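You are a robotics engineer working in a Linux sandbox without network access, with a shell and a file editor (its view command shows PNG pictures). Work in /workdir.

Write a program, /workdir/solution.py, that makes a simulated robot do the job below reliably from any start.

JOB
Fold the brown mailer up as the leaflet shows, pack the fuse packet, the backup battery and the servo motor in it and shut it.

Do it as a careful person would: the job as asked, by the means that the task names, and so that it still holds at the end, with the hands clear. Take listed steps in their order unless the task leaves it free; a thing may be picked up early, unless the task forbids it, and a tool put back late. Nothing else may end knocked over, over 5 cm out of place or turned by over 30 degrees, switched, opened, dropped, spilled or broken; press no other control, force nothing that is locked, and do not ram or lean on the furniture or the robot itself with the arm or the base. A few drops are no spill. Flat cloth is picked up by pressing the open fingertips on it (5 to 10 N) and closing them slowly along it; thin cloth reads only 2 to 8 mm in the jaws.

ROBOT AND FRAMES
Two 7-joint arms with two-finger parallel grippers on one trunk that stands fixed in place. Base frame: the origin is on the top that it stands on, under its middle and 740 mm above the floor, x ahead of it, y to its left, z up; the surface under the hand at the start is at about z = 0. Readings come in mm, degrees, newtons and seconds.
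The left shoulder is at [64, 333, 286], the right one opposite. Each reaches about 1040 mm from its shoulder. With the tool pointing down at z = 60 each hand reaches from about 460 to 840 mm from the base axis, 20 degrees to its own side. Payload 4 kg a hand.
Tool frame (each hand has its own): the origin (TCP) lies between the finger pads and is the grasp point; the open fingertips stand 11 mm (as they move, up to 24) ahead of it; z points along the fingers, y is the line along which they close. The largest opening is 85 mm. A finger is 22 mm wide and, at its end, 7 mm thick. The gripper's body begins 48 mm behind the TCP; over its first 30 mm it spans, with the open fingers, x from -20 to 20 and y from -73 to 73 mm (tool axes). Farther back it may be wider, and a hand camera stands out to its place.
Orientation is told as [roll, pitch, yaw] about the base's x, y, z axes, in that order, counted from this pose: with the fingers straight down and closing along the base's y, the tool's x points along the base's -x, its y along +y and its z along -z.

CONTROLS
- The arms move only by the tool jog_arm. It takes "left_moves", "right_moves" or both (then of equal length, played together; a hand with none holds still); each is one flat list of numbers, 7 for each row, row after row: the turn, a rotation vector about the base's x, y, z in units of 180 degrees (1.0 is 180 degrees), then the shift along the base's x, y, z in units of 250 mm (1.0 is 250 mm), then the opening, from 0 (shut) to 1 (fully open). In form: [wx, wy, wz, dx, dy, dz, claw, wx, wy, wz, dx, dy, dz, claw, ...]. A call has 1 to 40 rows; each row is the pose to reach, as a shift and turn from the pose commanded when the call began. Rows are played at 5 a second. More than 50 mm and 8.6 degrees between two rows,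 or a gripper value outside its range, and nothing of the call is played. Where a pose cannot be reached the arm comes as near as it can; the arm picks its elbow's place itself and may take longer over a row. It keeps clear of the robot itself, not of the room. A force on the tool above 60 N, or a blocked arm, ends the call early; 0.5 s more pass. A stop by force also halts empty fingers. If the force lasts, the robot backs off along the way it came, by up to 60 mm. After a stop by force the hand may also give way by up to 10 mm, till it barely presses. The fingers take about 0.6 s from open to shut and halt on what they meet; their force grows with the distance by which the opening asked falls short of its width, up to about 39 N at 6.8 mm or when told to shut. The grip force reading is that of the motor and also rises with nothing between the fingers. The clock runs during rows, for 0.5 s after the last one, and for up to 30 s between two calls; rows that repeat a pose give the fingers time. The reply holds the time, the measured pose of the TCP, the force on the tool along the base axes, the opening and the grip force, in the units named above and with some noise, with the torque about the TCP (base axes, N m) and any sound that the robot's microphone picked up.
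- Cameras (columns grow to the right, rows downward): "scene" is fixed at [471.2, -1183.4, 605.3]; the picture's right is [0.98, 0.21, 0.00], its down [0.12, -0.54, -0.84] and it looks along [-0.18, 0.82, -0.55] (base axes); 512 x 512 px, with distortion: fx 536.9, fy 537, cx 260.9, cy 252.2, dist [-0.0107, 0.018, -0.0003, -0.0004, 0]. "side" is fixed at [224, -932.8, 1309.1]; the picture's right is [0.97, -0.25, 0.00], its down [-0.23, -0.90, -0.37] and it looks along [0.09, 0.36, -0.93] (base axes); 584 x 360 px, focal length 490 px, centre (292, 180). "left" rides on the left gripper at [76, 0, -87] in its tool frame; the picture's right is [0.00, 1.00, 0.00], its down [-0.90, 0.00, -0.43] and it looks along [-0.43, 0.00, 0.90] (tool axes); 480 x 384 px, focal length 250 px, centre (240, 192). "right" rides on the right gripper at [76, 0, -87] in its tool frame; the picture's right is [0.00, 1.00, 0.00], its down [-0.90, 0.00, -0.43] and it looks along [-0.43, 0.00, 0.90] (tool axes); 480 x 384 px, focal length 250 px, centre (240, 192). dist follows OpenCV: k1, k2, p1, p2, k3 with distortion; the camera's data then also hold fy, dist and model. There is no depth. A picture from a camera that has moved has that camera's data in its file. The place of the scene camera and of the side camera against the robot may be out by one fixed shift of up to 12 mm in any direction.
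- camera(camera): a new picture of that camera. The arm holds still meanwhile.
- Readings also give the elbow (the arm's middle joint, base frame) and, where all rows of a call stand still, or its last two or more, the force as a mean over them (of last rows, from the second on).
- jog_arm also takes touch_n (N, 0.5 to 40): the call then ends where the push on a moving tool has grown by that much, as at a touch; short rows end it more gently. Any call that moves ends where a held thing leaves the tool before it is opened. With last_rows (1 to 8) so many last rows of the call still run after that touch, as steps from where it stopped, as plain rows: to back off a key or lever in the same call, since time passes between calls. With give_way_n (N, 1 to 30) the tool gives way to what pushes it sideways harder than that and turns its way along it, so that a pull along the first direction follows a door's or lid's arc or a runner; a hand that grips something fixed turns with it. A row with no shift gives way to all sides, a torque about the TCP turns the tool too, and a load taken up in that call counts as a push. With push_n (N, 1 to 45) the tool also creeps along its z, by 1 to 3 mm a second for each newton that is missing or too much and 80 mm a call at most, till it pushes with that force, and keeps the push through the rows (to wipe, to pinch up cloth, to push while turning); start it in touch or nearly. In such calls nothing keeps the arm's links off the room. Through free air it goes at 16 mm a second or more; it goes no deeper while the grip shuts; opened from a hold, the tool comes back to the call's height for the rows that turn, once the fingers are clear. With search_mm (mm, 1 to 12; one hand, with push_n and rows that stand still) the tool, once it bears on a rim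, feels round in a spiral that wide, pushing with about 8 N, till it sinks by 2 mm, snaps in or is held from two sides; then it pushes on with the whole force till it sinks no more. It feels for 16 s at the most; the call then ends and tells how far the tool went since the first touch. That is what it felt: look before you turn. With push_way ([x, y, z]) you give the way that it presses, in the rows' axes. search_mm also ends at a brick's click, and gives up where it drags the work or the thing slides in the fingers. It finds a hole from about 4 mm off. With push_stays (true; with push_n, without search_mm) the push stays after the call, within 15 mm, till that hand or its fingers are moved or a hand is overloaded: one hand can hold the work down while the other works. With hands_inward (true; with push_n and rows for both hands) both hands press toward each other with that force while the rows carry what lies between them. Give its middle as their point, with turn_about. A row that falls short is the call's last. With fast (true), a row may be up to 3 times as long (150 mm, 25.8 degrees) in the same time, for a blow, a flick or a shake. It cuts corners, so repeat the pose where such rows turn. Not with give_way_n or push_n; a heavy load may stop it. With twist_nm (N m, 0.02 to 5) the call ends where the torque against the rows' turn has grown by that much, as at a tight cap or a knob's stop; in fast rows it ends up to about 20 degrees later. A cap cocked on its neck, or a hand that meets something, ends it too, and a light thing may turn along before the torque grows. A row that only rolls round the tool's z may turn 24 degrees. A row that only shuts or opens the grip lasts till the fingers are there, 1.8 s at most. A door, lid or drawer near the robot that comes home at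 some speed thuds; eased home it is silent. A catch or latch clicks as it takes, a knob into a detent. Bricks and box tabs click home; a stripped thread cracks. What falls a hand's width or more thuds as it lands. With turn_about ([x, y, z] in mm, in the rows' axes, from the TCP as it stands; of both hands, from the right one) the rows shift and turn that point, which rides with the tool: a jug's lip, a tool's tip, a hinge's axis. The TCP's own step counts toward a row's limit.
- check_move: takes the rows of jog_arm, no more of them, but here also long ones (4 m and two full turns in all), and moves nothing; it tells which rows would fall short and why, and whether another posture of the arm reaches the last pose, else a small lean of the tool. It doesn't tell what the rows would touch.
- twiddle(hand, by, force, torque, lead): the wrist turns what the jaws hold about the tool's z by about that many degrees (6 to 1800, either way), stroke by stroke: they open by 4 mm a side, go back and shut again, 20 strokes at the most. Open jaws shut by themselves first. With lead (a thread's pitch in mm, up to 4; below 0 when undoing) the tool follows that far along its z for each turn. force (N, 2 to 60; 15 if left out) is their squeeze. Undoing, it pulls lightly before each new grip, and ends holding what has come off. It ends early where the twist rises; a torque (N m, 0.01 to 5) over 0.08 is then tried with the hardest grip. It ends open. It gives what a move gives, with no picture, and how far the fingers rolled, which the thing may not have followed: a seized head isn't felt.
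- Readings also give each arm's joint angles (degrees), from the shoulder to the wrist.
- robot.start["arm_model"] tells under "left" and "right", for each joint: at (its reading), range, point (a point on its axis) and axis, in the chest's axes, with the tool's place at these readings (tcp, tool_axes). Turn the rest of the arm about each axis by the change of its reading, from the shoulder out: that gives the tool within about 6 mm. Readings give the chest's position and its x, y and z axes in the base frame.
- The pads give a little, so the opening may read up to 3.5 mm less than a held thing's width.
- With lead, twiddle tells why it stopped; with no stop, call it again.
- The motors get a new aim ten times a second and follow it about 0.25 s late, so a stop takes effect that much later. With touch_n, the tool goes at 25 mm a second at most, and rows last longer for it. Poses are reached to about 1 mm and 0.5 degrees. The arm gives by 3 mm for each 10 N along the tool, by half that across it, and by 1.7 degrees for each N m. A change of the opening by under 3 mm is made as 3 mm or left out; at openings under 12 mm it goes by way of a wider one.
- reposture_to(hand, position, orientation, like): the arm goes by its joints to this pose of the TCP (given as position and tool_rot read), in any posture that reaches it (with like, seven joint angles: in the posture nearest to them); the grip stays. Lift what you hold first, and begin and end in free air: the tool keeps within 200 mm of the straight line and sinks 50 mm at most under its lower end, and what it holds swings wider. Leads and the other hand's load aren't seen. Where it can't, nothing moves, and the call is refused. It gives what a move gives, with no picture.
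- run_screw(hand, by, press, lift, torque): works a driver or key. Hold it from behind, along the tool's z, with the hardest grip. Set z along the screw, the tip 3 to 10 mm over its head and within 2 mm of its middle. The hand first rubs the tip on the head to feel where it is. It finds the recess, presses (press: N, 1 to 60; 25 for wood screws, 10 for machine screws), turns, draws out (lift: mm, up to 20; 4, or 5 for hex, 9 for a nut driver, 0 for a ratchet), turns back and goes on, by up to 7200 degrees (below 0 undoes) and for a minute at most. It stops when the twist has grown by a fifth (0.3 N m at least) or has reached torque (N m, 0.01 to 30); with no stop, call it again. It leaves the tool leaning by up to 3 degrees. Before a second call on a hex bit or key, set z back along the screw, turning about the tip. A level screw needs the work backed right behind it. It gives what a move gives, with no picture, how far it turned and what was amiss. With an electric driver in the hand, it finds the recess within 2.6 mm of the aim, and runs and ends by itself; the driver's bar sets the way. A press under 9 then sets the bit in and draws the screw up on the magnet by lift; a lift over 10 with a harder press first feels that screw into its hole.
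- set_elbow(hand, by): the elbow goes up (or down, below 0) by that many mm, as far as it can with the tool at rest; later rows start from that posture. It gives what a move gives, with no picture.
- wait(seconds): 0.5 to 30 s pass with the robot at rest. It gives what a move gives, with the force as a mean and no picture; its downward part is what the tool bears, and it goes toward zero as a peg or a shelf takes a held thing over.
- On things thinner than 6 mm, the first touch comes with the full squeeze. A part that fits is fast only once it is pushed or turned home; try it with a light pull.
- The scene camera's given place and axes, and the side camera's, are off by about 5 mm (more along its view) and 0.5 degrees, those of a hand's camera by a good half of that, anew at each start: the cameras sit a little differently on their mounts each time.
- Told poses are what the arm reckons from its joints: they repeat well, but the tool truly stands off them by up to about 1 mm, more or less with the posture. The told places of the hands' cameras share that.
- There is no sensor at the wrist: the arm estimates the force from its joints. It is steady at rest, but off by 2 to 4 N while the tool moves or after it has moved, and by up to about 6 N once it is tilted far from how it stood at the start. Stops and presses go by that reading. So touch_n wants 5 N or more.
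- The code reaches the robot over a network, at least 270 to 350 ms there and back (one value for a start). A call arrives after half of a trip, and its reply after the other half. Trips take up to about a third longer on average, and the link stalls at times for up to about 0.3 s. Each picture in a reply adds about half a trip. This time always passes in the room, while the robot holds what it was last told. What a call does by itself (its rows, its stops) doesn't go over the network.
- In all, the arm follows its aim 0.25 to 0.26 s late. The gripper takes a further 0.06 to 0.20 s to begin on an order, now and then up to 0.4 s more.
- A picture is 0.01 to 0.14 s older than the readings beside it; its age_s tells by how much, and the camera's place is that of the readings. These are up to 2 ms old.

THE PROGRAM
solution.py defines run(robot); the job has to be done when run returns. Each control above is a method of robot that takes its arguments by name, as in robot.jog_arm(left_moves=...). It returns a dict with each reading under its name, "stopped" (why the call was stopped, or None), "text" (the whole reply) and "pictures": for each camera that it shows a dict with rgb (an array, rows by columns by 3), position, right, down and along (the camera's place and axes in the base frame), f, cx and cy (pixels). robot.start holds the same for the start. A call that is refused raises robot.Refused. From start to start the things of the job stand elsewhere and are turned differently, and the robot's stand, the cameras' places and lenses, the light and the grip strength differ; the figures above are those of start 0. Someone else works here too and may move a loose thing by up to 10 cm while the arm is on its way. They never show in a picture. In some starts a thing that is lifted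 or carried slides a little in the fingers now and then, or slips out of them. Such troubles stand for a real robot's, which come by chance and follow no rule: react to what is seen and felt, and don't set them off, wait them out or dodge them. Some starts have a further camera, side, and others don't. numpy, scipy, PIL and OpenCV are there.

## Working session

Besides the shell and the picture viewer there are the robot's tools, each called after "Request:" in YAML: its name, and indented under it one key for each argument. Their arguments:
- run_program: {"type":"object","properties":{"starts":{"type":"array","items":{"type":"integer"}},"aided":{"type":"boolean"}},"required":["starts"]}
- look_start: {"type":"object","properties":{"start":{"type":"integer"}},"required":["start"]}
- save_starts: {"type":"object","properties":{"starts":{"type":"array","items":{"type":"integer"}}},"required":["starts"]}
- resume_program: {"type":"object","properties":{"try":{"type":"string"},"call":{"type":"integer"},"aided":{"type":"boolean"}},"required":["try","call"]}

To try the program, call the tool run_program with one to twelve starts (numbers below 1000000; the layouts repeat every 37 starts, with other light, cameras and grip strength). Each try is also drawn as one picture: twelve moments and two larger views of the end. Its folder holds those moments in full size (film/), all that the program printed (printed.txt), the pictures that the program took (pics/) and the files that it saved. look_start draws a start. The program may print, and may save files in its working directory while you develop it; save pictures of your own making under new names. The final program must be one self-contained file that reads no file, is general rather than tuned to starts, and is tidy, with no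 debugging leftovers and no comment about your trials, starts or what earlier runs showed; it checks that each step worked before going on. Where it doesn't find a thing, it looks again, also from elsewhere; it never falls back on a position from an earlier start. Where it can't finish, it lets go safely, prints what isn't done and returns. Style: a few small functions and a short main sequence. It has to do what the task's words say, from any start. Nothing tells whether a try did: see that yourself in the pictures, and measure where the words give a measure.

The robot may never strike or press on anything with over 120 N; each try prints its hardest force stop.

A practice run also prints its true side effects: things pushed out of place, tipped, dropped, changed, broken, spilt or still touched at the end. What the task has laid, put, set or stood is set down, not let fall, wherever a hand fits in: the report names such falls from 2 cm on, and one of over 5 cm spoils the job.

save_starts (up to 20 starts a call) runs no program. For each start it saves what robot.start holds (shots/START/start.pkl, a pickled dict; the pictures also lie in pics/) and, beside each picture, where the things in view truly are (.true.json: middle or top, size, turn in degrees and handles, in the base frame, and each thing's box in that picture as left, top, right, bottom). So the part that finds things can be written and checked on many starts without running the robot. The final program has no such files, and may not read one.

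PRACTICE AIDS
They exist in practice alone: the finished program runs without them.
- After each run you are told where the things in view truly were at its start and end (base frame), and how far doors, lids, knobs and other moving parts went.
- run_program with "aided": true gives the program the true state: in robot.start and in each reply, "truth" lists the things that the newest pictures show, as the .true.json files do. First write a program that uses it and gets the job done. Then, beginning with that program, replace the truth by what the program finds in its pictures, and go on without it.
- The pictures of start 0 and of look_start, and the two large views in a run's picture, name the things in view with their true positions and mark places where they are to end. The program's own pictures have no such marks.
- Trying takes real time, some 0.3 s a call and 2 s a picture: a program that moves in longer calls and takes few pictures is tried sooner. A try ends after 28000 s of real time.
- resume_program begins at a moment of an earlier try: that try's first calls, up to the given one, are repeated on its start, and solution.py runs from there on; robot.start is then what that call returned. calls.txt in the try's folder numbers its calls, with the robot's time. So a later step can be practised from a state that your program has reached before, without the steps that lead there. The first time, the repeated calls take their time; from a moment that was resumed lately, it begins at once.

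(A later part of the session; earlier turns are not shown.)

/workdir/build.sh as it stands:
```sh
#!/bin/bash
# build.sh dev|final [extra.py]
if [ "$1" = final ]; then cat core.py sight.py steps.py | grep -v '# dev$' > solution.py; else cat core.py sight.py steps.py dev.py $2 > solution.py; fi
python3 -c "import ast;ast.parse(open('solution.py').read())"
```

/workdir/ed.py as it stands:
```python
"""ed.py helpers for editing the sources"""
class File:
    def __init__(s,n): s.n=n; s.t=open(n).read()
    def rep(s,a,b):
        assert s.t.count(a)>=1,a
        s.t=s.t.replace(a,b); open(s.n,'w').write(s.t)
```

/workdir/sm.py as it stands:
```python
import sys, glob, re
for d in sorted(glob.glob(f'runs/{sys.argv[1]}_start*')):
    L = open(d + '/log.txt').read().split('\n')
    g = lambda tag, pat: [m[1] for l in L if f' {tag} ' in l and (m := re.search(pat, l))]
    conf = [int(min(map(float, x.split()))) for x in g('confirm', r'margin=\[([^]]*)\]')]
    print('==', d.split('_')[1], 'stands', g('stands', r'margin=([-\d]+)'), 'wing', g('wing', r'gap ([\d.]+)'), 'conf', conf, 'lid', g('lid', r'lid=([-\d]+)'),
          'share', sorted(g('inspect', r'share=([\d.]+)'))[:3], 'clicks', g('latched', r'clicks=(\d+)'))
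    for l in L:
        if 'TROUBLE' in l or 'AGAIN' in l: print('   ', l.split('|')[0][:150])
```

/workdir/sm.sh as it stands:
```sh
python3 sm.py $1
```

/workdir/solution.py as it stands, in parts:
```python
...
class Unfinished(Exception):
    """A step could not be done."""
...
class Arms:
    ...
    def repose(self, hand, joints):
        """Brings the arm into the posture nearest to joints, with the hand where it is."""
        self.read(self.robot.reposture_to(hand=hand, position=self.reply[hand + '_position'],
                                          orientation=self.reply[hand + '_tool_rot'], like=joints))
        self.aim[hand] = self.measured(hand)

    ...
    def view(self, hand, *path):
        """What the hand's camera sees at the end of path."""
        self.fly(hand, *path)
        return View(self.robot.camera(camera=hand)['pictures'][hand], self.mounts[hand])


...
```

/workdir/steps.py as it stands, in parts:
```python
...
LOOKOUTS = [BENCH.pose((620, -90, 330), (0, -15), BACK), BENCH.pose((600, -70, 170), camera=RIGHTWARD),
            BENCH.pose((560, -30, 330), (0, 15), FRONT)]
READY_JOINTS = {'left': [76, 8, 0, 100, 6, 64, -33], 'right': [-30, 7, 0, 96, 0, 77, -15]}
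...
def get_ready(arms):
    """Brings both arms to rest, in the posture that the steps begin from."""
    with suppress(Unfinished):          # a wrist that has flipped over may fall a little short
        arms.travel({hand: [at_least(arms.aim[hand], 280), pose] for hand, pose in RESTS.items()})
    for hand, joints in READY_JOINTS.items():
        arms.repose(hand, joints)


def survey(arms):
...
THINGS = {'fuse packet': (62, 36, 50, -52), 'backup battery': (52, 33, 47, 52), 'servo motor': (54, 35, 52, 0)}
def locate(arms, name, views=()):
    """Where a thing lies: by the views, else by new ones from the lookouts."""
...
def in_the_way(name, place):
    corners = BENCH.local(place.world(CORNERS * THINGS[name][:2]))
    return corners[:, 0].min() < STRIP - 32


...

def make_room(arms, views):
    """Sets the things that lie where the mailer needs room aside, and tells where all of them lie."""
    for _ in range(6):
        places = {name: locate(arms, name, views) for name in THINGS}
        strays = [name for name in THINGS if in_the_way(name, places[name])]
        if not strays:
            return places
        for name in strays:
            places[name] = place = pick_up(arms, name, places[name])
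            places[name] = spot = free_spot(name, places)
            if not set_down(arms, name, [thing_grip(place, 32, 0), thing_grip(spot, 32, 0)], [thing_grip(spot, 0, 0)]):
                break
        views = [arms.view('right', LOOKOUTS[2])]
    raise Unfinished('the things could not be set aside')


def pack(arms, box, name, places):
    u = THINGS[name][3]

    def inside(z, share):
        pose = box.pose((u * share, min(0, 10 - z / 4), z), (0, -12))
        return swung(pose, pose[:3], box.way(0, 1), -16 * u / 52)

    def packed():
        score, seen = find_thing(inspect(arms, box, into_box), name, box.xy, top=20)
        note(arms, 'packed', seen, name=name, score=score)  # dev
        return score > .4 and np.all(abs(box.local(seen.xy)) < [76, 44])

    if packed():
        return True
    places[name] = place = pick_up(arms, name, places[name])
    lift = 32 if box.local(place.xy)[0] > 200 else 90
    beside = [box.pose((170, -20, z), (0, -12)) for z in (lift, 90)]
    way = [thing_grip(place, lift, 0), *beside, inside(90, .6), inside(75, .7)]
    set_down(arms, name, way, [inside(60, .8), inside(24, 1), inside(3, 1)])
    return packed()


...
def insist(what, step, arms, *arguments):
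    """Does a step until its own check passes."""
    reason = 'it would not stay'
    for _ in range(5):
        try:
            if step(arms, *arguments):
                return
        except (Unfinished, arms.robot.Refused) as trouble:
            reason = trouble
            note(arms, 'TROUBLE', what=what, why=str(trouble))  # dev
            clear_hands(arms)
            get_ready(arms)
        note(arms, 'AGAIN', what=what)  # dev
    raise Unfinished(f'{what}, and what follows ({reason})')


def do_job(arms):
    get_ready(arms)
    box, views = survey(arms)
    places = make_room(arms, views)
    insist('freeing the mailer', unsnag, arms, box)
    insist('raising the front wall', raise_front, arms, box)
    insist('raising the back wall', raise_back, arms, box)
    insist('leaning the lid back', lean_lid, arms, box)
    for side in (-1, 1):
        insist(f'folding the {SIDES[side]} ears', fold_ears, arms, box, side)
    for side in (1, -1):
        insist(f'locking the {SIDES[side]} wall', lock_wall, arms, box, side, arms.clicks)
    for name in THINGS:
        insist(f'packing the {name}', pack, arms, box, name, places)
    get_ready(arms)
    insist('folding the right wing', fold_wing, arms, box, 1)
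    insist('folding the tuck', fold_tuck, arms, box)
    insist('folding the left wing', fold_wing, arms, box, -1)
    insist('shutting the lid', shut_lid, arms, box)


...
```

Request:
run_program:
  starts: [157,194,109,110,80,81,82,84]

```text
start 157: the program ran to its end; ended at 774 s after 308 calls; force stops 0; side effects: none; picture: runs/092_start157/film.png
truly, at the start (base frame, mm): brown mailer middle [307.0, -325.0, 2.0], turned 74.0 degrees; fuse packet middle [594.0, -437.0, 9.0], turned -83.0 degrees; brown mailer inside top [303.0, -324.0, 3.0], turned 74.0 degrees; backup battery middle [504.0, -503.0, 9.0], turned -132.0 degrees; servo motor middle [550.0, -596.0, 9.0], turned -3.0 degrees; leaflet middle [593.0, -135.0, 133.0], turned -45.0 degrees; brown mailer left front ear middle [358.0, -465.0, 2.0], turned to 0.0 degrees (shut 90.0, open 0.0); brown mailer left inner wall middle [253.0, -517.0, 2.0], turned to 0.0 degrees (shut 90.0, open 0.0); brown mailer left wall top middle [262.0, -484.0, 2.0], turned to 0.0 degrees (shut 90.0, open 0.0); brown mailer left outer wall middle [271.0, -450.0, 2.0], turned to -0.0 degrees (shut 90.0, open 0.0); brown mailer front wall middle [392.0, -350.0, 2.0], turned to 0.0 degrees (shut 90.0, open 0.0); brown mailer right inner wall middle [361.0, -134.0, 2.0], turned to 0.0 degrees (shut 90.0, open 0.0); brown mailer right front ear middle [424.0, -233.0, 2.0], turned to 0.0 degrees (shut 90.0, open 0.0); brown mailer right wall top middle [352.0, -167.0, 2.0], turned to 0.0 degrees (shut 90.0, open 0.0); brown mailer left back ear middle [190.0, -417.0, 2.0], turned to -0.0 degrees (shut 90.0, open 0.0); brown mailer right outer wall middle [342.0, -200.0, 2.0], turned to -0.0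 degrees (shut 90.0, open 0.0)
truly, at the end (base frame, mm): brown mailer middle [419.0, -297.0, 2.0], turned -49.0 degrees; fuse packet middle [382.0, -256.0, 12.0], turned -140.0 degrees; brown mailer inside top [422.0, -294.0, 3.0], turned -49.0 degrees; backup battery middle [453.0, -335.0, 12.0], turned -140.0 degrees; servo motor middle [409.0, -300.0, 12.0], turned 41.0 degrees; pink cloth middle [146.0, -24.0, 17.0], its own corners [[87.0, -79.0, 1.0], [165.0, -61.0, 1.0], [229.0, 74.0, 1.0], [116.0, 59.0, 6.0]], 26% lying open; brown mailer right wall top middle [482.0, -369.0, 65.0], turned to 87.7 degrees (shut 90.0, open 0.0); brown mailer right front ear middle [457.0, -390.0, 32.0], turned to 89.5 degrees (shut 90.0, open 0.0); brown mailer right lid wing middle [476.0, -361.0, 39.0], turned to 93.4 degrees (shut 90.0, open 0.0); brown mailer lid middle [419.0, -297.0, 62.0], turned to 91.1 degrees (shut 90.0, open 0.0); brown mailer front wall middle [375.0, -335.0, 33.0], turned to 89.2 degrees (shut 90.0, open 0.0); brown mailer right outer wall middle [484.0, -371.0, 33.0], turned to 89.6 degrees (shut 90.0, open 0.0); brown mailer right inner wall middle [479.0, -366.0, 34.0], turned to 91.6 degrees (shut 90.0, open 0.0); brown mailer tuck flap middle [378.0, -333.0, 32.0], turned to 88.5 degrees (shut 90.0, open 0.0); brown mailer left wall top middle [357.0, -225.0, 64.0], turned to 92.3 degrees (shut 90.0, open 0.0); brown mailer right back ear middle [505.0, -348.0, 31.0], turned to 89.5 degrees (shut 90.0, open 0.0)
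truly, parts that move: brown mailer left front ear turns from 90 (shut) to 0 (open) degrees: 0 at the start, -27.1 to 151.4 on the way, 90 at the end; brown mailer left inner wall turns from 90 (shut) to 0 (open) degrees: 0 at the start, 0 to 138.1 on the way, 87 at the end; brown mailer left wall top turns from 90 (shut) to 0 (open) degrees: 0 at the start, -0.3 to 93.5 on the way, 92.3 at the end; brown mailer left outer wall turns from 90 (shut) to 0 (open) degrees: -0 at the start, -0.1 to 90.5 on the way, 90.4 at the end; brown mailer front wall turns from 90 (shut) to 0 (open) degrees: 0 at the start, 0 to 146.2 on the way, 89.2 at the end; brown mailer right inner wall turns from 90 (shut) to 0 (open) degrees: 0 at the start, 0 to 127.7 on the way, 91.6 at the end; brown mailer right front ear turns from 90 (shut) to 0 (open) degrees: 0 at the start, -12.1 to 151.5 on the way, 89.5 at the end; brown mailer right wall top turns from 90 (shut) to 0 (open) degrees: 0 at the start, -1.9 to 89.6 on the way, 87.7 at the end

start 194: the program ran to its end; ended at 751 s after 308 calls; force stops 0; side effects: none; picture: runs/092_start194/film.png
truly, at the start (base frame, mm): brown mailer middle [307.0, -325.0, 2.0], turned 74.0 degrees; fuse packet middle [594.0, -437.0, 9.0], turned -83.0 degrees; brown mailer inside top [303.0, -324.0, 3.0], turned 74.0 degrees; backup battery middle [504.0, -503.0, 9.0], turned -132.0 degrees; servo motor middle [550.0, -596.0, 9.0], turned -3.0 degrees; brown mailer right inner wall middle [361.0, -134.0, 2.0], turned to 0.0 degrees (shut 90.0, open 0.0); brown mailer right wall top middle [352.0, -167.0, 2.0], turned to 0.0 degrees (shut 90.0, open 0.0); leaflet middle [593.0, -135.0, 133.0], turned -45.0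 degrees; brown mailer right outer wall middle [342.0, -200.0, 2.0], turned to -0.0 degrees (shut 90.0, open 0.0); brown mailer right back ear middle [255.0, -186.0, 2.0], turned to -0.0 degrees (shut 90.0, open 0.0); brown mailer right front ear middle [424.0, -233.0, 2.0], turned to 0.0 degrees (shut 90.0, open 0.0); pink cloth middle [146.0, -24.0, 17.0], its own corners [[87.0, -79.0, 1.0], [165.0, -61.0, 1.0], [229.0, 74.0, 1.0], [116.0, 59.0, 6.0]], 26% lying open; brown mailer left front ear middle [358.0, -465.0, 2.0], turned to 0.0 degrees (shut 90.0, open 0.0); brown mailer right lid wing middle [167.0, -171.0, 2.0], turned to -0.0 degrees (shut 90.0, open 0.0); brown mailer left wall top middle [262.0, -484.0, 2.0], turned to 0.0 degrees (shut 90.0, open 0.0); brown mailer left outer wall middle [271.0, -450.0, 2.0], turned to -0.0 degrees (shut 90.0, open 0.0)
truly, at the end (base frame, mm): brown mailer middle [413.0, -302.0, 2.0], turned -50.0 degrees; fuse packet middle [378.0, -259.0, 12.0], turned -141.0 degrees; brown mailer inside top [416.0, -300.0, 3.0], turned -50.0 degrees; backup battery middle [446.0, -341.0, 12.0], turned -140.0 degrees; servo motor middle [406.0, -303.0, 12.0], turned 40.0 degrees; pink cloth middle [146.0, -24.0, 17.0], its own corners [[87.0, -79.0, 1.0], [165.0, -61.0, 1.0], [229.0, 74.0, 1.0], [116.0, 59.0, 6.0]], 26% lying open; brown mailer right wall top middle [473.0, -376.0, 65.0], turned to 88.6 degrees (shut 90.0, open 0.0); brown mailer right front ear middle [449.0, -396.0, 32.0], turned to 89.5 degrees (shut 90.0, open 0.0); brown mailer right lid wing middle [467.0, -367.0, 39.0], turned to 95.8 degrees (shut 90.0, open 0.0); brown mailer lid middle [413.0, -302.0, 62.0], turned to 91.2 degrees (shut 90.0, open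 0.0); brown mailer right outer wall middle [476.0, -378.0, 33.0], turned to 89.6 degrees (shut 90.0, open 0.0); brown mailer right inner wall middle [471.0, -373.0, 34.0], turned to 90.7 degrees (shut 90.0, open 0.0); brown mailer front wall middle [368.0, -339.0, 33.0], turned to 89.2 degrees (shut 90.0, open 0.0); brown mailer tuck flap middle [370.0, -337.0, 32.0], turned to 88.4 degrees (shut 90.0, open 0.0); brown mailer left wall top middle [352.0, -229.0, 65.0], turned to 84.8 degrees (shut 90.0, open 0.0); brown mailer right back ear middle [498.0, -356.0, 31.0], turned to 89.5 degrees (shut 90.0, open 0.0)
truly, parts that move: brown mailer right inner wall turns from 90 (shut) to 0 (open) degrees: 0 at the start, 0 to 128.8 on the way, 90.7 at the end; brown mailer right wall top turns from 90 (shut) to 0 (open) degrees: 0 at the start, -1.1 to 90.8 on the way, 88.6 at the end; brown mailer right outer wall turns from 90 (shut) to 0 (open) degrees: -0 at the start, -0.4 to 90.4 on the way, 89.6 at the end; brown mailer right back ear turns from 90 (shut) to 0 (open) degrees: -0 at the start, -39.4 to 147.7 on the way, 89.5 at the end; brown mailer right front ear turns from 90 (shut) to 0 (open) degrees: 0 at the start, -11 to 153.4 on the way, 89.5 at the end; brown mailer left front ear turns from 90 (shut) to 0 (open) degrees: 0 at the start, -25.2 to 148.2 on the way, 89.8 at the end; brown mailer right lid wing turns from 90 (shut) to 0 (open) degrees: -0 at the start, -0.9 to 172 on the way, 95.8 at the end; brown mailer left wall top turns from 90 (shut) to 0 (open) degrees: 0 at the start, -0.1 to 87.2 on the way, 84.8 at the end

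start 109: the program ran to its end; ended at 718 s after 294 calls; force stops 0; side effects: none; picture: runs/092_start109/film.png
truly, at the start (base frame, mm): brown mailer middle [311.0, -369.0, 2.0], turned 79.0 degrees; fuse packet middle [536.0, -481.0, 9.0], turned -110.0 degrees; brown mailer inside top [307.0, -368.0, 3.0], turned 79.0 degrees; backup battery middle [640.0, -520.0, 9.0], turned 40.0 degrees; servo motor middle [411.0, -607.0, 9.0], turned -174.0 degrees; leaflet middle [618.0, -189.0, 133.0], turned -49.0 degrees; brown mailer right inner wall middle [350.0, -173.0, 2.0], turned to 0.0 degrees (shut 90.0, open 0.0); brown mailer left front ear middle [373.0, -504.0, 2.0], turned to -0.0 degrees (shut 90.0, open 0.0); brown mailer front wall middle [398.0, -386.0, 2.0], turned to 0.0 degrees (shut 90.0, open 0.0); brown mailer right wall top middle [343.0, -207.0, 2.0], turned to 0.0 degrees (shut 90.0, open 0.0); brown mailer right front ear middle [420.0, -268.0, 2.0], turned to -0.0 degrees (shut 90.0, open 0.0); brown mailer right outer wall middle [336.0, -241.0, 2.0], turned to -0.0 degrees (shut 90.0, open 0.0); brown mailer left outer wall middle [285.0, -496.0, 2.0], turned to -0.0 degrees (shut 90.0, open 0.0); brown mailer left wall top middle [279.0, -530.0, 2.0], turned to 0.0 degrees (shut 90.0, open 0.0); brown mailer left inner wall middle [272.0, -564.0, 2.0], turned to 0.0 degrees (shut 90.0, open 0.0); brown mailer right back ear middle [248.0, -233.0, 2.0], turned to 0.0 degrees (shut 90.0, open 0.0)
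truly, at the end (base frame, mm): brown mailer middle [408.0, -303.0, 2.0], turned -51.0 degrees; fuse packet middle [373.0, -263.0, 12.0], turned -139.0 degrees; backup battery middle [444.0, -344.0, 12.0], turned 40.0 degrees; servo motor middle [418.0, -300.0, 12.0], turned -139.0 degrees; pink cloth middle [146.0, -24.0, 17.0], its own corners [[87.0, -79.0, 1.0], [165.0, -61.0, 1.0], [229.0, 74.0, 1.0], [116.0, 59.0, 6.0]], 26% lying open; brown mailer right wall top middle [469.0, -377.0, 65.0], turned to 86.9 degrees (shut 90.0, open 0.0); brown mailer right lid wing middle [463.0, -368.0, 39.0], turned to 95.2 degrees (shut 90.0, open 0.0); brown mailer right outer wall middle [471.0, -379.0, 33.0], turned to 89.6 degrees (shut 90.0, open 0.0); brown mailer right inner wall middle [466.0, -374.0, 34.0], turned to 92.4 degrees (shut 90.0, open 0.0); brown mailer lid middle [409.0, -303.0, 62.0], turned to 91.1 degrees (shut 90.0, open 0.0); brown mailer front wall middle [364.0, -340.0, 33.0], turned to 89.2 degrees (shut 90.0, open 0.0); brown mailer tuck flap middle [366.0, -338.0, 32.0], turned to 88.5 degrees (shut 90.0, open 0.0); brown mailer left wall top middle [348.0, -230.0, 65.0], turned to 84.3 degrees (shut 90.0, open 0.0); brown mailer right back ear middle [493.0, -357.0, 31.0], turned to 89.5 degrees (shut 90.0, open 0.0); blue cloth middle [-11.0, -152.0, 23.0], its own corners [[-11.0, -145.0, 1.0], [40.0, -192.0, 1.0], [78.0, -187.0, 3.0], [-72.0, -102.0, 16.0]], 18% lying open; brown mailer left outer wall middle [346.0, -227.0, 33.0], turned to 89.6 degrees (shut 90.0, open 0.0)
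truly, parts that move: brown mailer right inner wall turns from 90 (shut) to 0 (open) degrees: 0 at the start, 0 to 127.8 on the way, 92.4 at the end; brown mailer left front ear turns from 90 (shut) to 0 (open) degrees: -0 at the start, -21.4 to 151.7 on the way, 90 at the end; brown mailer front wall turns from 90 (shut) to 0 (open) degrees: 0 at the start, 0 to 144.2 on the way, 89.2 at the end; brown mailer right wall top turns from 90 (shut) to 0 (open) degrees: 0 at the start, -1.1 to 88.3 on the way, 86.9 at the end; brown mailer right front ear turns from 90 (shut) to 0 (open) degrees: -0 at the start, -21.4 to 149.7 on the way, 89.5 at the end; brown mailer right outer wall turns from 90 (shut) to 0 (open) degrees: -0 at the start, -0 to 90.4 on the way, 89.6 at the end; brown mailer left outer wall turns from 90 (shut) to 0 (open) degrees: -0 at the start, -0.1 to 90.5 on the way, 89.6 at the end; brown mailer left wall top turns from 90 (shut) to 0 (open) degrees: 0 at the start, -1.9 to 86.7 on the way, 84.3 at the end

start 110: the program ran to its end; ended at 755 s after 300 calls; force stops 0; side effects: none; picture: runs/092_start110/film.png
truly, at the start (base frame, mm): brown mailer middle [311.0, -337.0, 2.0], turned 26.0 degrees; fuse packet middle [531.0, -622.0, 9.0], turned 84.0 degrees; brown mailer inside top [309.0, -333.0, 3.0], turned 26.0 degrees; backup battery middle [638.0, -518.0, 9.0], turned 108.0 degrees; servo motor middle [343.0, -548.0, 9.0], turned 61.0 degrees; brown mailer right lid wing middle [333.0, -129.0, 2.0], turned to -0.0 degrees (shut 90.0, open 0.0); leaflet middle [593.0, -135.0, 133.0], turned -45.0 degrees; brown mailer right back ear middle [381.0, -205.0, 2.0], turned to -0.0 degrees (shut 90.0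, open 0.0); brown mailer tuck flap middle [197.0, -103.0, 2.0], turned to 0.0 degrees (shut 90.0, open 0.0); brown mailer lid middle [234.0, -178.0, 2.0], turned to 0.2 degrees (shut 90.0, open 0.0); pink cloth middle [146.0, -24.0, 17.0], its own corners [[87.0, -79.0, 1.0], [165.0, -61.0, 1.0], [229.0, 74.0, 1.0], [116.0, 59.0, 6.0]], 26% lying open; brown mailer right inner wall middle [490.0, -250.0, 2.0], turned to -0.0 degrees (shut 90.0, open 0.0); brown mailer back wall middle [272.0, -256.0, 2.0], turned to 0.1 degrees (shut 90.0, open 0.0); brown mailer right wall top middle [459.0, -265.0, 2.0], turned to -0.0 degrees (shut 90.0, open 0.0); brown mailer right outer wall middle [428.0, -280.0, 2.0], turned to 0.0 degrees (shut 90.0, open 0.0); model arm hand middle [820.0, -682.0, 270.0], turned to -0.0 degrees (shut -15.0, open 90.0)
truly, at the end (base frame, mm): brown mailer middle [414.0, -301.0, 2.0], turned -50.0 degrees; fuse packet middle [380.0, -260.0, 12.0], turned 40.0 degrees; backup battery middle [448.0, -342.0, 12.0], turned 40.0 degrees; servo motor middle [405.0, -307.0, 12.0], turned 39.0 degrees; pink cloth middle [145.0, -24.0, 17.0], its own corners [[87.0, -79.0, 1.0], [164.0, -60.0, 1.0], [229.0, 74.0, 1.0], [116.0, 59.0, 6.0]], 26% lying open; brown mailer right wall top middle [475.0, -374.0, 65.0], turned to 89.7 degrees (shut 90.0, open 0.0); brown mailer right lid wing middle [470.0, -367.0, 39.0], turned to 91.2 degrees (shut 90.0, open 0.0); brown mailer lid middle [414.0, -301.0, 62.0], turned to 91.1 degrees (shut 90.0, open 0.0); brown mailer right outer wall middle [477.0, -377.0, 33.0], turned to 89.6 degrees (shut 90.0, open 0.0); brown mailer right inner wall middle [472.0, -371.0, 34.0], turned to 89.6 degrees (shut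 90.0, open 0.0); brown mailer front wall middle [369.0, -338.0, 33.0], turned to 89.2 degrees (shut 90.0, open 0.0); brown mailer tuck flap middle [372.0, -336.0, 32.0], turned to 88.5 degrees (shut 90.0, open 0.0); brown mailer left wall top middle [353.0, -228.0, 64.0], turned to 91.8 degrees (shut 90.0, open 0.0); blue cloth middle [-11.0, -152.0, 23.0], its own corners [[-11.0, -145.0, 1.0], [40.0, -192.0, 1.0], [78.0, -187.0, 3.0], [-72.0, -102.0, 16.0]], 18% lying open; brown mailer left outer wall middle [351.0, -225.0, 33.0], turned to 89.6 degrees (shut 90.0, open 0.0); brown mailer left front ear middle [328.0, -248.0, 32.0], turned to 89.5 degrees (shut 90.0, open 0.0)
truly, parts that move: brown mailer right lid wing turns from 90 (shut) to 0 (open) degrees: -0 at the start, -0.8 to 167.3 on the way, 91.2 at the end; brown mailer right back ear turns from 90 (shut) to 0 (open) degrees: -0 at the start, -40.9 to 146.3 on the way, 89.5 at the end; brown mailer tuck flap turns from 90 (shut) to 0 (open) degrees: 0 at the start, 0 to 126.4 on the way, 88.5 at the end; brown mailer lid turns from 90 (shut) to 0 (open) degrees: 0.2 at the start, -10.5 to 91.2 on the way, 91.1 at the end; brown mailer right inner wall turns from 90 (shut) to 0 (open) degrees: -0 at the start, -0 to 127.3 on the way, 89.6 at the end; brown mailer back wall turns from 90 (shut) to 0 (open) degrees: 0.1 at the start, -0 to 151.4 on the way, 91.2 at the end; brown mailer right wall top turns from 90 (shut) to 0 (open) degrees: -0 at the start, -2.4 to 91.3 on the way, 89.7 at the end; brown mailer right outer wall turns from 90 (shut) to 0 (open) degrees: 0 at the start, 0 to 90.5 on the way, 89.6 at the end

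start 80: the program ran to its end; ended at 739 s after 312 calls; force stops 0; side effects: none; picture: runs/092_start80/film.png
truly, at the start (base frame, mm): brown mailer middle [333.0, -456.0, 2.0], turned -7.0 degrees; fuse packet middle [598.0, -399.0, 9.0], turned 108.0 degrees; brown mailer inside top [333.0, -453.0, 3.0], turned -7.0 degrees; backup battery middle [468.0, -615.0, 9.0], turned 35.0 degrees; servo motor middle [371.0, -680.0, 9.0], turned 15.0 degrees; brown mailer right front ear middle [442.0, -558.0, 2.0], turned to -0.0 degrees (shut 90.0, open 0.0); brown mailer right outer wall middle [462.0, -472.0, 2.0], turned to -0.0 degrees (shut 90.0, open 0.0); brown mailer right wall top middle [497.0, -476.0, 2.0], turned to 0.0 degrees (shut 90.0, open 0.0); brown mailer right inner wall middle [531.0, -480.0, 2.0], turned to 0.0 degrees (shut 90.0, open 0.0); brown mailer front wall middle [322.0, -545.0, 2.0], turned to 0.0 degrees (shut 90.0, open 0.0); brown mailer right back ear middle [463.0, -384.0, 2.0], turned to 0.0 degrees (shut 90.0, open 0.0); leaflet middle [596.0, -141.0, 133.0], turned -43.0 degrees; brown mailer tuck flap middle [363.0, -198.0, 2.0], turned to -0.0 degrees (shut 90.0, open 0.0); brown mailer back wall middle [343.0, -368.0, 2.0], turned to -0.0 degrees (shut 90.0, open 0.0); brown mailer left front ear middle [203.0, -529.0, 2.0], turned to -0.0 degrees (shut 90.0, open 0.0); model arm forearm middle [820.0, -670.0, 213.0], turned to -0.0 degrees (shut -15.0, open 95.0)
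truly, at the end (base frame, mm): brown mailer middle [411.0, -298.0, 2.0], turned -48.0 degrees; fuse packet middle [376.0, -259.0, 12.0], turned 42.0 degrees; backup battery middle [448.0, -338.0, 12.0], turned 42.0 degrees; servo motor middle [403.0, -305.0, 12.0], turned 43.0 degrees; pink cloth middle [146.0, -24.0, 17.0], its own corners [[87.0, -79.0, 1.0], [165.0, -61.0, 1.0], [229.0, 74.0, 1.0], [116.0, 59.0, 6.0]], 26% lying open; brown mailer right wall top middle [475.0, -369.0, 65.0], turned to 84.8 degrees (shut 90.0, open 0.0); brown mailer right front ear middle [451.0, -391.0, 32.0], turned to 89.5 degrees (shut 90.0, open 0.0); brown mailer right lid wing middle [469.0, -362.0, 39.0], turned to 92.4 degrees (shut 90.0, open 0.0); brown mailer lid middle [411.0, -298.0, 62.0], turned to 91.1 degrees (shut 90.0, open 0.0); brown mailer right outer wall middle [477.0, -372.0, 33.0], turned to 89.6 degrees (shut 90.0, open 0.0); brown mailer front wall middle [368.0, -337.0, 33.0], turned to 89.2 degrees (shut 90.0, open 0.0); brown mailer tuck flap middle [370.0, -335.0, 32.0], turned to 88.5 degrees (shut 90.0, open 0.0); brown mailer left wall top middle [348.0, -227.0, 64.0], turned to 92.4 degrees (shut 90.0, open 0.0); blue cloth middle [-11.0, -152.0, 23.0], its own corners [[-11.0, -145.0, 1.0], [40.0, -192.0, 1.0], [78.0, -187.0, 3.0], [-72.0, -102.0, 16.0]], 18% lying open; brown mailer left outer wall middle [346.0, -225.0, 33.0], turned to 89.6 degrees (shut 90.0, open 0.0); brown mailer left front ear middle [324.0, -249.0, 32.0], turned to 89.5 degrees (shut 90.0, open 0.0)
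truly, parts that move: brown mailer right front ear turns from 90 (shut) to 0 (open) degrees: -0 at the start, -27.9 to 147.7 on the way, 89.5 at the end; brown mailer right outer wall turns from 90 (shut) to 0 (open) degrees: -0 at the start, -0 to 90.4 on the way, 89.6 at the end; brown mailer right wall top turns from 90 (shut) to 0 (open) degrees: 0 at the start, 0 to 86.2 on the way, 84.8 at the end; brown mailer right inner wall turns from 90 (shut) to 0 (open) degrees: 0 at the start, 0 to 126.1 on the way, 94.5 at the end; brown mailer front wall turns from 90 (shut) to 0 (open) degrees: 0 at the start, 0 to 146.8 on the way, 89.2 at the end; brown mailer right back ear turns from 90 (shut) to 0 (open) degrees: 0 at the start, -34.1 to 146.2 on the way, 89.5 at the end; brown mailer tuck flap turns from 90 (shut) to 0 (open) degrees: -0 at the start, -0 to 126.6 on the way, 88.5 at the end; brown mailer back wall turns from 90 (shut) to 0 (open) degrees: -0 at the start, -0 to 149.7 on the way, 91.2 at the end

start 81: the program ran to its end; ended at 738 s after 303 calls; force stops 0; side effects: none; picture: runs/092_start81/film.png
truly, at the start (base frame, mm): brown mailer middle [287.0, -407.0, 2.0], turned -14.0 degrees; fuse packet middle [589.0, -367.0, 9.0], turned -142.0 degrees; brown mailer inside top [288.0, -403.0, 3.0], turned -14.0 degrees; backup battery middle [448.0, -605.0, 9.0], turned -85.0 degrees; servo motor middle [533.0, -546.0, 9.0], turned 15.0 degrees; leaflet middle [505.0, -83.0, 133.0], turned -42.0 degrees; brown mailer right inner wall middle [480.0, -455.0, 2.0], turned to 0.0 degrees (shut 90.0, open 0.0); brown mailer right wall top middle [447.0, -447.0, 2.0], turned to 0.0 degrees (shut 90.0, open 0.0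); brown mailer right outer wall middle [413.0, -438.0, 2.0], turned to -0.0 degrees (shut 90.0, open 0.0); brown mailer right front ear middle [383.0, -521.0, 2.0], turned to -0.0 degrees (shut 90.0, open 0.0); brown mailer right back ear middle [425.0, -351.0, 2.0], turned to 0.0 degrees (shut 90.0, open 0.0); brown mailer tuck flap middle [349.0, -155.0, 2.0], turned to -0.0 degrees (shut 90.0, open 0.0); brown mailer front wall middle [265.0, -493.0, 2.0], turned to 0.0 degrees (shut 90.0, open 0.0); brown mailer right lid wing middle [436.0, -262.0, 2.0], turned to 0.0 degrees (shut 90.0, open 0.0); brown mailer back wall middle [308.0, -321.0, 2.0], turned to -0.0 degrees (shut 90.0, open 0.0); model arm hand middle [820.0, -681.0, 270.0], turned to -0.0 degrees (shut -15.0, open 90.0)
truly, at the end (base frame, mm): brown mailer middle [412.0, -299.0, 2.0], turned -48.0 degrees; fuse packet middle [376.0, -261.0, 12.0], turned -138.0 degrees; brown mailer inside top [415.0, -296.0, 3.0], turned -48.0 degrees; backup battery middle [450.0, -338.0, 12.0], turned -137.0 degrees; servo motor middle [404.0, -306.0, 12.0], turned 43.0 degrees; pink cloth middle [146.0, -24.0, 17.0], its own corners [[87.0, -79.0, 1.0], [165.0, -61.0, 1.0], [229.0, 74.0, 1.0], [116.0, 59.0, 6.0]], 26% lying open; brown mailer right wall top middle [476.0, -369.0, 65.0], turned to 86.5 degrees (shut 90.0, open 0.0); brown mailer right front ear middle [452.0, -391.0, 32.0], turned to 89.5 degrees (shut 90.0, open 0.0); brown mailer right lid wing middle [471.0, -362.0, 39.0], turned to 92.1 degrees (shut 90.0, open 0.0); brown mailer lid middle [412.0, -298.0, 62.0], turned to 91.2 degrees (shut 90.0, open 0.0); brown mailer front wall middle [369.0, -338.0, 33.0], turned to 89.2 degrees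 (shut 90.0, open 0.0); brown mailer right outer wall middle [479.0, -372.0, 33.0], turned to 89.6 degrees (shut 90.0, open 0.0); brown mailer right inner wall middle [474.0, -366.0, 34.0], turned to 92.8 degrees (shut 90.0, open 0.0); brown mailer tuck flap middle [372.0, -335.0, 32.0], turned to 88.4 degrees (shut 90.0, open 0.0); brown mailer left wall top middle [348.0, -228.0, 64.0], turned to 91.8 degrees (shut 90.0, open 0.0); blue cloth middle [-11.0, -152.0, 23.0], its own corners [[-11.0, -145.0, 1.0], [40.0, -192.0, 1.0], [78.0, -187.0, 3.0], [-72.0, -102.0, 16.0]], 18% lying open
truly, parts that move: brown mailer right inner wall turns from 90 (shut) to 0 (open) degrees: 0 at the start, 0 to 125.9 on the way, 92.8 at the end; brown mailer right wall top turns from 90 (shut) to 0 (open) degrees: 0 at the start, -0.3 to 87.9 on the way, 86.5 at the end; brown mailer right outer wall turns from 90 (shut) to 0 (open) degrees: -0 at the start, -0.1 to 90.5 on the way, 89.6 at the end; brown mailer right front ear turns from 90 (shut) to 0 (open) degrees: -0 at the start, -25 to 146.6 on the way, 89.5 at the end; brown mailer right back ear turns from 90 (shut) to 0 (open) degrees: 0 at the start, -33.2 to 145.9 on the way, 89.5 at the end; brown mailer tuck flap turns from 90 (shut) to 0 (open) degrees: -0 at the start, -0.3 to 126.4 on the way, 88.4 at the end; brown mailer front wall turns from 90 (shut) to 0 (open) degrees: 0 at the start, 0 to 145.5 on the way, 89.2 at the end; brown mailer right lid wing turns from 90 (shut) to 0 (open) degrees: 0 at the start, -1 to 170 on the way, 92.1 at the end

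start 82: the program ran to its end; ended at 743 s after 311 calls; force stops 0; side effects: none; picture: runs/092_start82/film.png
truly, at the start (base frame, mm): brown mailer middle [239.0, -465.0, 2.0], turned -50.0 degrees; fuse packet middle [456.0, -642.0, 9.0], turned -134.0 degrees; brown mailer inside top [242.0, -462.0, 3.0], turned -50.0 degrees; backup battery middle [614.0, -422.0, 9.0], turned 25.0 degrees; servo motor middle [533.0, -494.0, 9.0], turned -96.0 degrees; pink cloth middle [146.0, -24.0, 17.0], its own corners [[87.0, -79.0, 1.0], [165.0, -61.0, 1.0], [229.0, 74.0, 1.0], [116.0, 59.0, 6.0]], 26% lying open; brown mailer right back ear middle [383.0, -502.0, 2.0], turned to 0.0 degrees (shut 90.0, open 0.0); brown mailer right outer wall middle [322.0, -565.0, 2.0], turned to -0.0 degrees (shut 90.0, open 0.0); brown mailer right wall top middle [344.0, -592.0, 2.0], turned to 0.0 degrees (shut 90.0, open 0.0); brown mailer left lid wing middle [305.0, -267.0, 2.0], turned to 0.0 degrees (shut 90.0, open 0.0); brown mailer right inner wall middle [366.0, -618.0, 2.0], turned to 0.0 degrees (shut 90.0, open 0.0); brown mailer right lid wing middle [445.0, -437.0, 2.0], turned to 0.0 degrees (shut 90.0, open 0.0); brown mailer back wall middle [307.0, -408.0, 2.0], turned to -0.0 degrees (shut 90.0, open 0.0); leaflet middle [640.0, -208.0, 133.0], turned -42.0 degrees; brown mailer right front ear middle [248.0, -614.0, 2.0], turned to -0.0 degrees (shut 90.0, open 0.0); brown mailer lid middle [375.0, -352.0, 2.0], turned to -0.0 degrees (shut 90.0, open 0.0)
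truly, at the end (base frame, mm): brown mailer middle [410.0, -304.0, 2.0], turned -49.0 degrees; fuse packet middle [375.0, -262.0, 12.0], turned -140.0 degrees; backup battery middle [446.0, -341.0, 12.0], turned 41.0 degrees; servo motor middle [418.0, -300.0, 12.0], turned -139.0 degrees; pink cloth middle [146.0, -24.0, 17.0], its own corners [[87.0, -79.0, 1.0], [165.0, -61.0, 1.0], [229.0, 74.0, 1.0], [116.0, 59.0, 6.0]], 26% lying open; brown mailer right wall top middle [473.0, -376.0, 64.0], turned to 92.4 degrees (shut 90.0, open 0.0); brown mailer right front ear middle [448.0, -397.0, 32.0], turned to 89.5 degrees (shut 90.0, open 0.0); brown mailer right lid wing middle [466.0, -368.0, 39.0], turned to 95.2 degrees (shut 90.0, open 0.0); brown mailer lid middle [411.0, -304.0, 62.0], turned to 91.2 degrees (shut 90.0, open 0.0); brown mailer right outer wall middle [475.0, -379.0, 33.0], turned to 89.6 degrees (shut 90.0, open 0.0); brown mailer right inner wall middle [470.0, -373.0, 33.0], turned to 87.0 degrees (shut 90.0, open 0.0); brown mailer front wall middle [366.0, -342.0, 33.0], turned to 89.2 degrees (shut 90.0, open 0.0); brown mailer tuck flap middle [369.0, -340.0, 32.0], turned to 88.4 degrees (shut 90.0, open 0.0); brown mailer left wall top middle [348.0, -232.0, 64.0], turned to 92.7 degrees (shut 90.0, open 0.0); brown mailer right back ear middle [496.0, -356.0, 31.0], turned to 89.5 degrees (shut 90.0, open 0.0); blue cloth middle [-11.0, -152.0, 23.0], its own corners [[-11.0, -145.0, 1.0], [40.0, -192.0, 1.0], [78.0, -187.0, 3.0], [-72.0, -102.0, 16.0]], 18% lying open
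truly, parts that move: brown mailer right back ear turns from 90 (shut) to 0 (open) degrees: 0 at the start, -42.4 to 148.4 on the way, 89.5 at the end; brown mailer right outer wall turns from 90 (shut) to 0 (open) degrees: -0 at the start, -0 to 90.4 on the way, 89.6 at the end; brown mailer right wall top turns from 90 (shut) to 0 (open) degrees: 0 at the start, -1.2 to 94.9 on the way, 92.4 at the end; brown mailer left lid wing turns from 90 (shut) to 0 (open) degrees: 0 at the start, -9 to 170 on the way, 96.6 at the end; brown mailer right inner wall turns from 90 (shut) to 0 (open) degrees: 0 at the start, 0 to 129.3 on the way, 87 at the end; brown mailer right lid wing turns from 90 (shut) to 0 (open) degrees: 0 at the start, -0.9 to 170.7 on the way, 95.2 at the end; brown mailer back wall turns from 90 (shut) to 0 (open) degrees: -0 at the start, -0 to 151.8 on the way, 91.2 at the end; brown mailer right front ear turns from 90 (shut) to 0 (open) degrees: -0 at the start, -10.7 to 152.8 on the way, 89.5 at the end

start 84: the program ran to its end; ended at 768 s after 312 calls; force stops 0; side effects: none; picture: runs/092_start84/film.png
truly, at the start (base frame, mm): brown mailer middle [251.0, -466.0, 2.0], turned -28.0 degrees; fuse packet middle [499.0, -439.0, 9.0], turned 71.0 degrees; brown mailer inside top [253.0, -462.0, 3.0], turned -28.0 degrees; backup battery middle [648.0, -387.0, 9.0], turned 158.0 degrees; servo motor middle [553.0, -514.0, 9.0], turned -109.0 degrees; brown mailer right inner wall middle [427.0, -559.0, 2.0], turned to 0.0 degrees (shut 90.0, open 0.0); brown mailer right wall top middle [397.0, -543.0, 2.0], turned to 0.0 degrees (shut 90.0, open 0.0); brown mailer right outer wall middle [366.0, -527.0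, 2.0], turned to -0.0 degrees (shut 90.0, open 0.0); brown mailer right back ear middle [399.0, -445.0, 2.0], turned to 0.0 degrees (shut 90.0, open 0.0); leaflet middle [547.0, -112.0, 133.0], turned -42.0 degrees; brown mailer right lid wing middle [432.0, -361.0, 2.0], turned to 0.0 degrees (shut 90.0, open 0.0); brown mailer right front ear middle [317.0, -600.0, 2.0], turned to -0.0 degrees (shut 90.0, open 0.0); brown mailer back wall middle [293.0, -387.0, 2.0], turned to -0.0 degrees (shut 90.0, open 0.0); pink cloth middle [146.0, -24.0, 17.0], its own corners [[87.0, -79.0, 1.0], [165.0, -61.0, 1.0], [229.0, 74.0, 1.0], [116.0, 59.0, 6.0]], 26% lying open; model arm forearm middle [820.0, -670.0, 213.0], turned to -0.0 degrees (shut -15.0, open 95.0); model arm hand middle [820.0, -681.0, 270.0], turned to -0.0 degrees (shut -15.0, open 90.0)
truly, at the end (base frame, mm): brown mailer middle [409.0, -303.0, 2.0], turned -49.0 degrees; fuse packet middle [373.0, -262.0, 12.0], turned 42.0 degrees; brown mailer inside top [412.0, -301.0, 3.0], turned -49.0 degrees; servo motor middle [416.0, -300.0, 12.0], turned -140.0 degrees; pink cloth middle [146.0, -24.0, 17.0], its own corners [[87.0, -79.0, 1.0], [165.0, -61.0, 1.0], [229.0, 74.0, 1.0], [116.0, 59.0, 6.0]], 26% lying open; brown mailer right wall top middle [471.0, -375.0, 65.0], turned to 86.2 degrees (shut 90.0, open 0.0); brown mailer right front ear middle [446.0, -396.0, 32.0], turned to 89.5 degrees (shut 90.0, open 0.0); brown mailer right lid wing middle [465.0, -367.0, 39.0], turned to 94.7 degrees (shut 90.0, open 0.0); brown mailer lid middle [409.0, -303.0, 62.0], turned to 91.2 degrees (shut 90.0, open 0.0); brown mailer right outer wall middle [473.0, -378.0, 33.0], turned to 89.6 degrees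 (shut 90.0, open 0.0); brown mailer right inner wall middle [468.0, -372.0, 34.0], turned to 93.2 degrees (shut 90.0, open 0.0); brown mailer front wall middle [365.0, -341.0, 33.0], turned to 89.2 degrees (shut 90.0, open 0.0); brown mailer tuck flap middle [367.0, -339.0, 32.0], turned to 88.4 degrees (shut 90.0, open 0.0); brown mailer left wall top middle [346.0, -231.0, 64.0], turned to 92.4 degrees (shut 90.0, open 0.0); brown mailer right back ear middle [494.0, -355.0, 31.0], turned to 89.5 degrees (shut 90.0, open 0.0); blue cloth middle [-11.0, -152.0, 23.0], its own corners [[-11.0, -145.0, 1.0], [40.0, -192.0, 1.0], [78.0, -187.0, 3.0], [-72.0, -102.0, 16.0]], 18% lying open
truly, parts that move: brown mailer right inner wall turns from 90 (shut) to 0 (open) degrees: 0 at the start, 0 to 126.4 on the way, 93.2 at the end; brown mailer right wall top turns from 90 (shut) to 0 (open) degrees: 0 at the start, 0 to 87.8 on the way, 86.2 at the end; brown mailer right outer wall turns from 90 (shut) to 0 (open) degrees: -0 at the start, -0 to 90.5 on the way, 89.6 at the end; brown mailer right back ear turns from 90 (shut) to 0 (open) degrees: 0 at the start, -33.1 to 150.6 on the way, 89.5 at the end; brown mailer right lid wing turns from 90 (shut) to 0 (open) degrees: 0 at the start, -1.4 to 171.6 on the way, 94.7 at the end; brown mailer right front ear turns from 90 (shut) to 0 (open) degrees: -0 at the start, -20.1 to 149.3 on the way, 89.5 at the end; brown mailer back wall turns from 90 (shut) to 0 (open) degrees: -0 at the start, -0 to 149.4 on the way, 91.1 at the end; model arm forearm turns from -15 (shut) to 95 (open) degrees: -0 at the start, -0 to -0 on the way, -0 at the end
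```

```bash
cd /workdir; ./sm.sh 092; cat runs/092_start*/printed.txt | head
```

```text
== start109 stands ['4127', '3733'] wing ['7.3', '10.3'] conf [917, 789, 950] lid ['90'] share ['0.68', '0.7', '0.7'] clicks ['0', '4']
== start110 stands ['3733', '3802'] wing ['10.4', '10.0'] conf [969, 594, 1881] lid ['90'] share ['0.73', '0.74', '0.74'] clicks ['2', '4']
    #214 t527 AGAIN what=packing the servo motor 
== start157 stands ['4091', '3836'] wing ['9.5', '9.5'] conf [921, 375, 1927] lid ['90'] share ['0.7', '0.7', '0.72'] clicks ['2', '4']
== start194 stands ['4019', '3985'] wing ['8.0', '9.9'] conf [1037, 723, 1917] lid ['90'] share ['0.7', '0.73', '0.75'] clicks ['2', '4']
== start80 stands ['3932', '3901'] wing ['8.8', '9.4'] conf [943, 597, 1503] lid ['90'] share ['0.67', '0.68', '0.72'] clicks ['0', '4']
== start81 stands ['4096', '3948'] wing ['9.1', '9.9'] conf [843, 300, 1600] lid ['90'] share ['0.69', '0.7', '0.72'] clicks ['0', '4']
== start82 stands ['3863', '3887'] wing ['8.3', '9.1'] conf [929, 641, 1969] lid ['90'] share ['0.72', '0.72', '0.73'] clicks ['2', '4']
== start84 stands ['4087', '3895'] wing ['8.1', '9.5'] conf [1019, 664, 1615] lid ['90'] share ['0.7', '0.71', '0.74'] clicks ['0', '4']
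```

```bash
cd /workdir; for f in runs/0[6-9]*_start*/log.txt; do grep -B1 -H " set name" $f | grep -A1 "left the tool\|stopped" | grep -v '^--' | sed -E 's/runs\/([0-9]+_start[0-9]+)\/log.txt./\1 /; s/\(right hand\).*//' | cut -c1-110 | paste - - ; done | sed 's/  */ /g' | cut -c1-170; grep -h " set name" runs/0[6-9]*_start*/log.txt | wc -l;  grep -H "AGAIN what=packing" runs/0[6-9]*_start*/log.txt | cut -c1-90
```

```text
072_start37 #24 jog_arm ['stopped in row 16 	072_start37 #24 t58 set name=backup battery gap=23.6 z=32.84
072_start42 #24 jog_arm ['stopped in row 4 	072_start42 #24 t50 set name=backup battery gap=22.9 z=32.21
079_start62 #212 jog_arm ['stopped in row 8 	079_start62 #212 t521 set name=backup battery gap=22.8 z=87.42
079_start62 #228 jog_arm ['stopped in row 8 	079_start62 #228 t549 set name=backup battery gap=23.8 z=90.17
083_start46 #24 jog_arm ['stopped in row 5 	083_start46 #24 t51 set name=backup battery gap=22.4 z=31.65
083_start72 #216 jog_arm ['stopped in row 5 	083_start72 #216 t528 set name=servo motor gap=24.4 z=32.68
087_start51 #24 jog_arm ['stopped in row 6 	087_start51 #24 t52 set name=backup battery gap=22.4 z=32.35
087_start51 #245 jog_arm ['stopped in row 4 	087_start51 #245 t571 set name=servo motor gap=24.8 z=32.08
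092_start110 #210 jog_arm ['stopped in row 7 	092_start110 #210 t521 set name=servo motor gap=24.4 z=32.66
387
runs/079_start62/log.txt:#216 t526 AGAIN what=packing the backup battery | back=89 front=9
runs/079_start62/log.txt:#232 t553 AGAIN what=packing the backup battery | back=89 front=9
runs/083_start72/log.txt:#220 t534 AGAIN what=packing the servo motor | back=89 front=90 L
runs/087_start51/log.txt:#249 t576 AGAIN what=packing the servo motor | back=89 front=90 L
runs/092_start110/log.txt:#214 t527 AGAIN what=packing the servo motor | 
```

```bash
cd /workdir && python3 - <<'EOF'
from ed import File
s=File('steps.py')
s.rep('''    for hand, joints in READY_JOINTS.items():
        arms.repose(hand, joints)
''','''    for hand, joints in READY_JOINTS.items():
        with suppress(arms.robot.Refused):
            arms.repose(hand, joints)
''')
s.rep('''def make_room(arms, views):
    """Sets the things that lie where the mailer needs room aside, and tells where all of them lie."""
    for _ in range(6):
        places = {name: locate(arms, name, views) for name in THINGS}
        strays = [name for name in THINGS if in_the_way(name, places[name])]
        if not strays:
            return places
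        for name in strays:
''','''def make_room(arms, places, views):
    """Notes where the things lie, and sets those aside that lie where the mailer needs room."""
    for _ in range(3):
        places.update({name: locate(arms, name, views) for name in THINGS})
        strays = [name for name in THINGS if in_the_way(name, places[name])]
        if not strays:
            return True
        views.clear()
        for name in strays:
''')
s.rep('''        views = [arms.view('right', LOOKOUTS[2])]
    raise Unfinished('the things could not be set aside')
''','''        views.append(arms.view('right', LOOKOUTS[2]))
    return False
''')
s.rep('''    places = make_room(arms, views)
''','''    places = {}
    insist('setting the things aside', make_room, arms, places, views)
''')
s.rep("reason = 'it would not stay'","reason = 'its check kept failing'")
s.rep('''def pack(arms, box, name, places):
''','''def pack(arms, box, name, places):
    """Sets a thing down in its part of the box, and tells whether it is seen there."""
''')
EOF
cat allfake.py | head -40; ./build.sh dev; python3 allfake.py 0 9 2>&1 | tail -3; ./build.sh final; grep -n "note(\|dev\|Logged\|print\|open(" solution.py; grep -n "#" solution.py | grep -v "^[0-9]*:# ----"
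```

```text
"""offline reach check of the whole program, with seeing replaced by the truth"""
import sys, os; os.environ['FAKE']='1'
import fake, tab, numpy as np, solution as S
class V: pass
def go(s, verbose):
    f=fake.Fake(s, verbose); T=tab.truth(s); m=T['brown mailer']; F=lambda t:S.Frame(*t['centre'][:2],t['yaw'])
    places={n:F(T[n]) for n in S.THINGS}; print('==',s,m['centre'][:2],m['yaw'])
    S.View=lambda *a:V(); S.search=lambda v,b,*a:b if isinstance(b,S.Mailer) else F(m); S.fit=lambda v,b,folds,*a,**k:(b,folds,1); S.scan=lambda v,b,folds,c:-6 if c=='lid' and folds.get(c)==0 else folds.get(c,0)
    snags=[np.array([21.,-195])] if s==9 else []; S.find_snag=lambda *a:snags.pop() if snags else None
    S.cover=lambda *a:0; S.looks_folded=lambda *a:True
    seen=[]; S.find_thing=lambda v,n,xy,*a,**k:(seen.append(n) or seen.count(n)-1,S.Frame(*xy,0)) if k else (1,places[n])
    if not hasattr(S,'fs'): S.fs=S.free_spot
    def fs(n,p): places[n]=S.fs(n,p); return places[n]
    S.free_spot=fs
    def note(arms,tag,*a,**k):
        f.tag=tag
        if tag=='gripped': f.gap=S.THINGS[k['name']][1]
        if tag in('pinch','inspect'): f.gap=3
        if tag=='shut': f.gap=9
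        if tag=='latched': arms.clicks+=1
        if tag in('TROUBLE','AGAIN'): print(tag,k)
    S.note=note; S.Arms.gap=lambda self,h:getattr(f,'gap',85)
    S.Arms.touch=lambda self,h,depth=26:(self.go(h,S.raised(self.aim[h],-min(depth,max(0,self.aim[h][2]-(66 if self.aim[h][2]>60 else 0))))),True)[1]
    S.run(f); print('   t',round(f.t))
for s in (map(int,[a for a in sys.argv[1:] if a!='v']) if sys.argv[1:] else range(37)): go(s,'v' in sys.argv)
[160 t=445 after astride] l: J4 40..42 J5 28..35 J6 87..87 J7 52..57 gap (15, 21, 34) low 25 self 248
[161 t=447 after latched] l: J4 42..42 J5 36..36 J6 87..87 J7 51..51 gap (19, 21, 34) low 22 self 248
   t 696
1234:        print('Not done:', trouble)
12:FRONT, BACK, RIGHTWARD = -90, 90, 0     # where a hand's camera stands out, in the mailer's frame
436:# What the top of each thing looks like round the spot where it is gripped, as patches: colour, weight,
437:# size and middle. The servo is gripped beside its shaft.
473:BENCH = Frame(0, 0, -45)                # u runs along the bench's front edge, v toward the leaflet
479:# Where the mailer is put so that both hands can reach what is to be folded next.
481:CLUTTER = 265                           # the bench's u up to which the mailer might catch on other things
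482:STRIP = 800                             # the bench's u of the strip that the folding leaves free
505:    with suppress(Unfinished):          # a wrist that has flipped over may fall a little short
654:# Each thing's length and width, the opening that takes it, and its u in the box.
1033:        pressed = shifted(astride(5, 8), self.box.way(-12 * (self.side < 0), -10))      # the arm gives aslant
```

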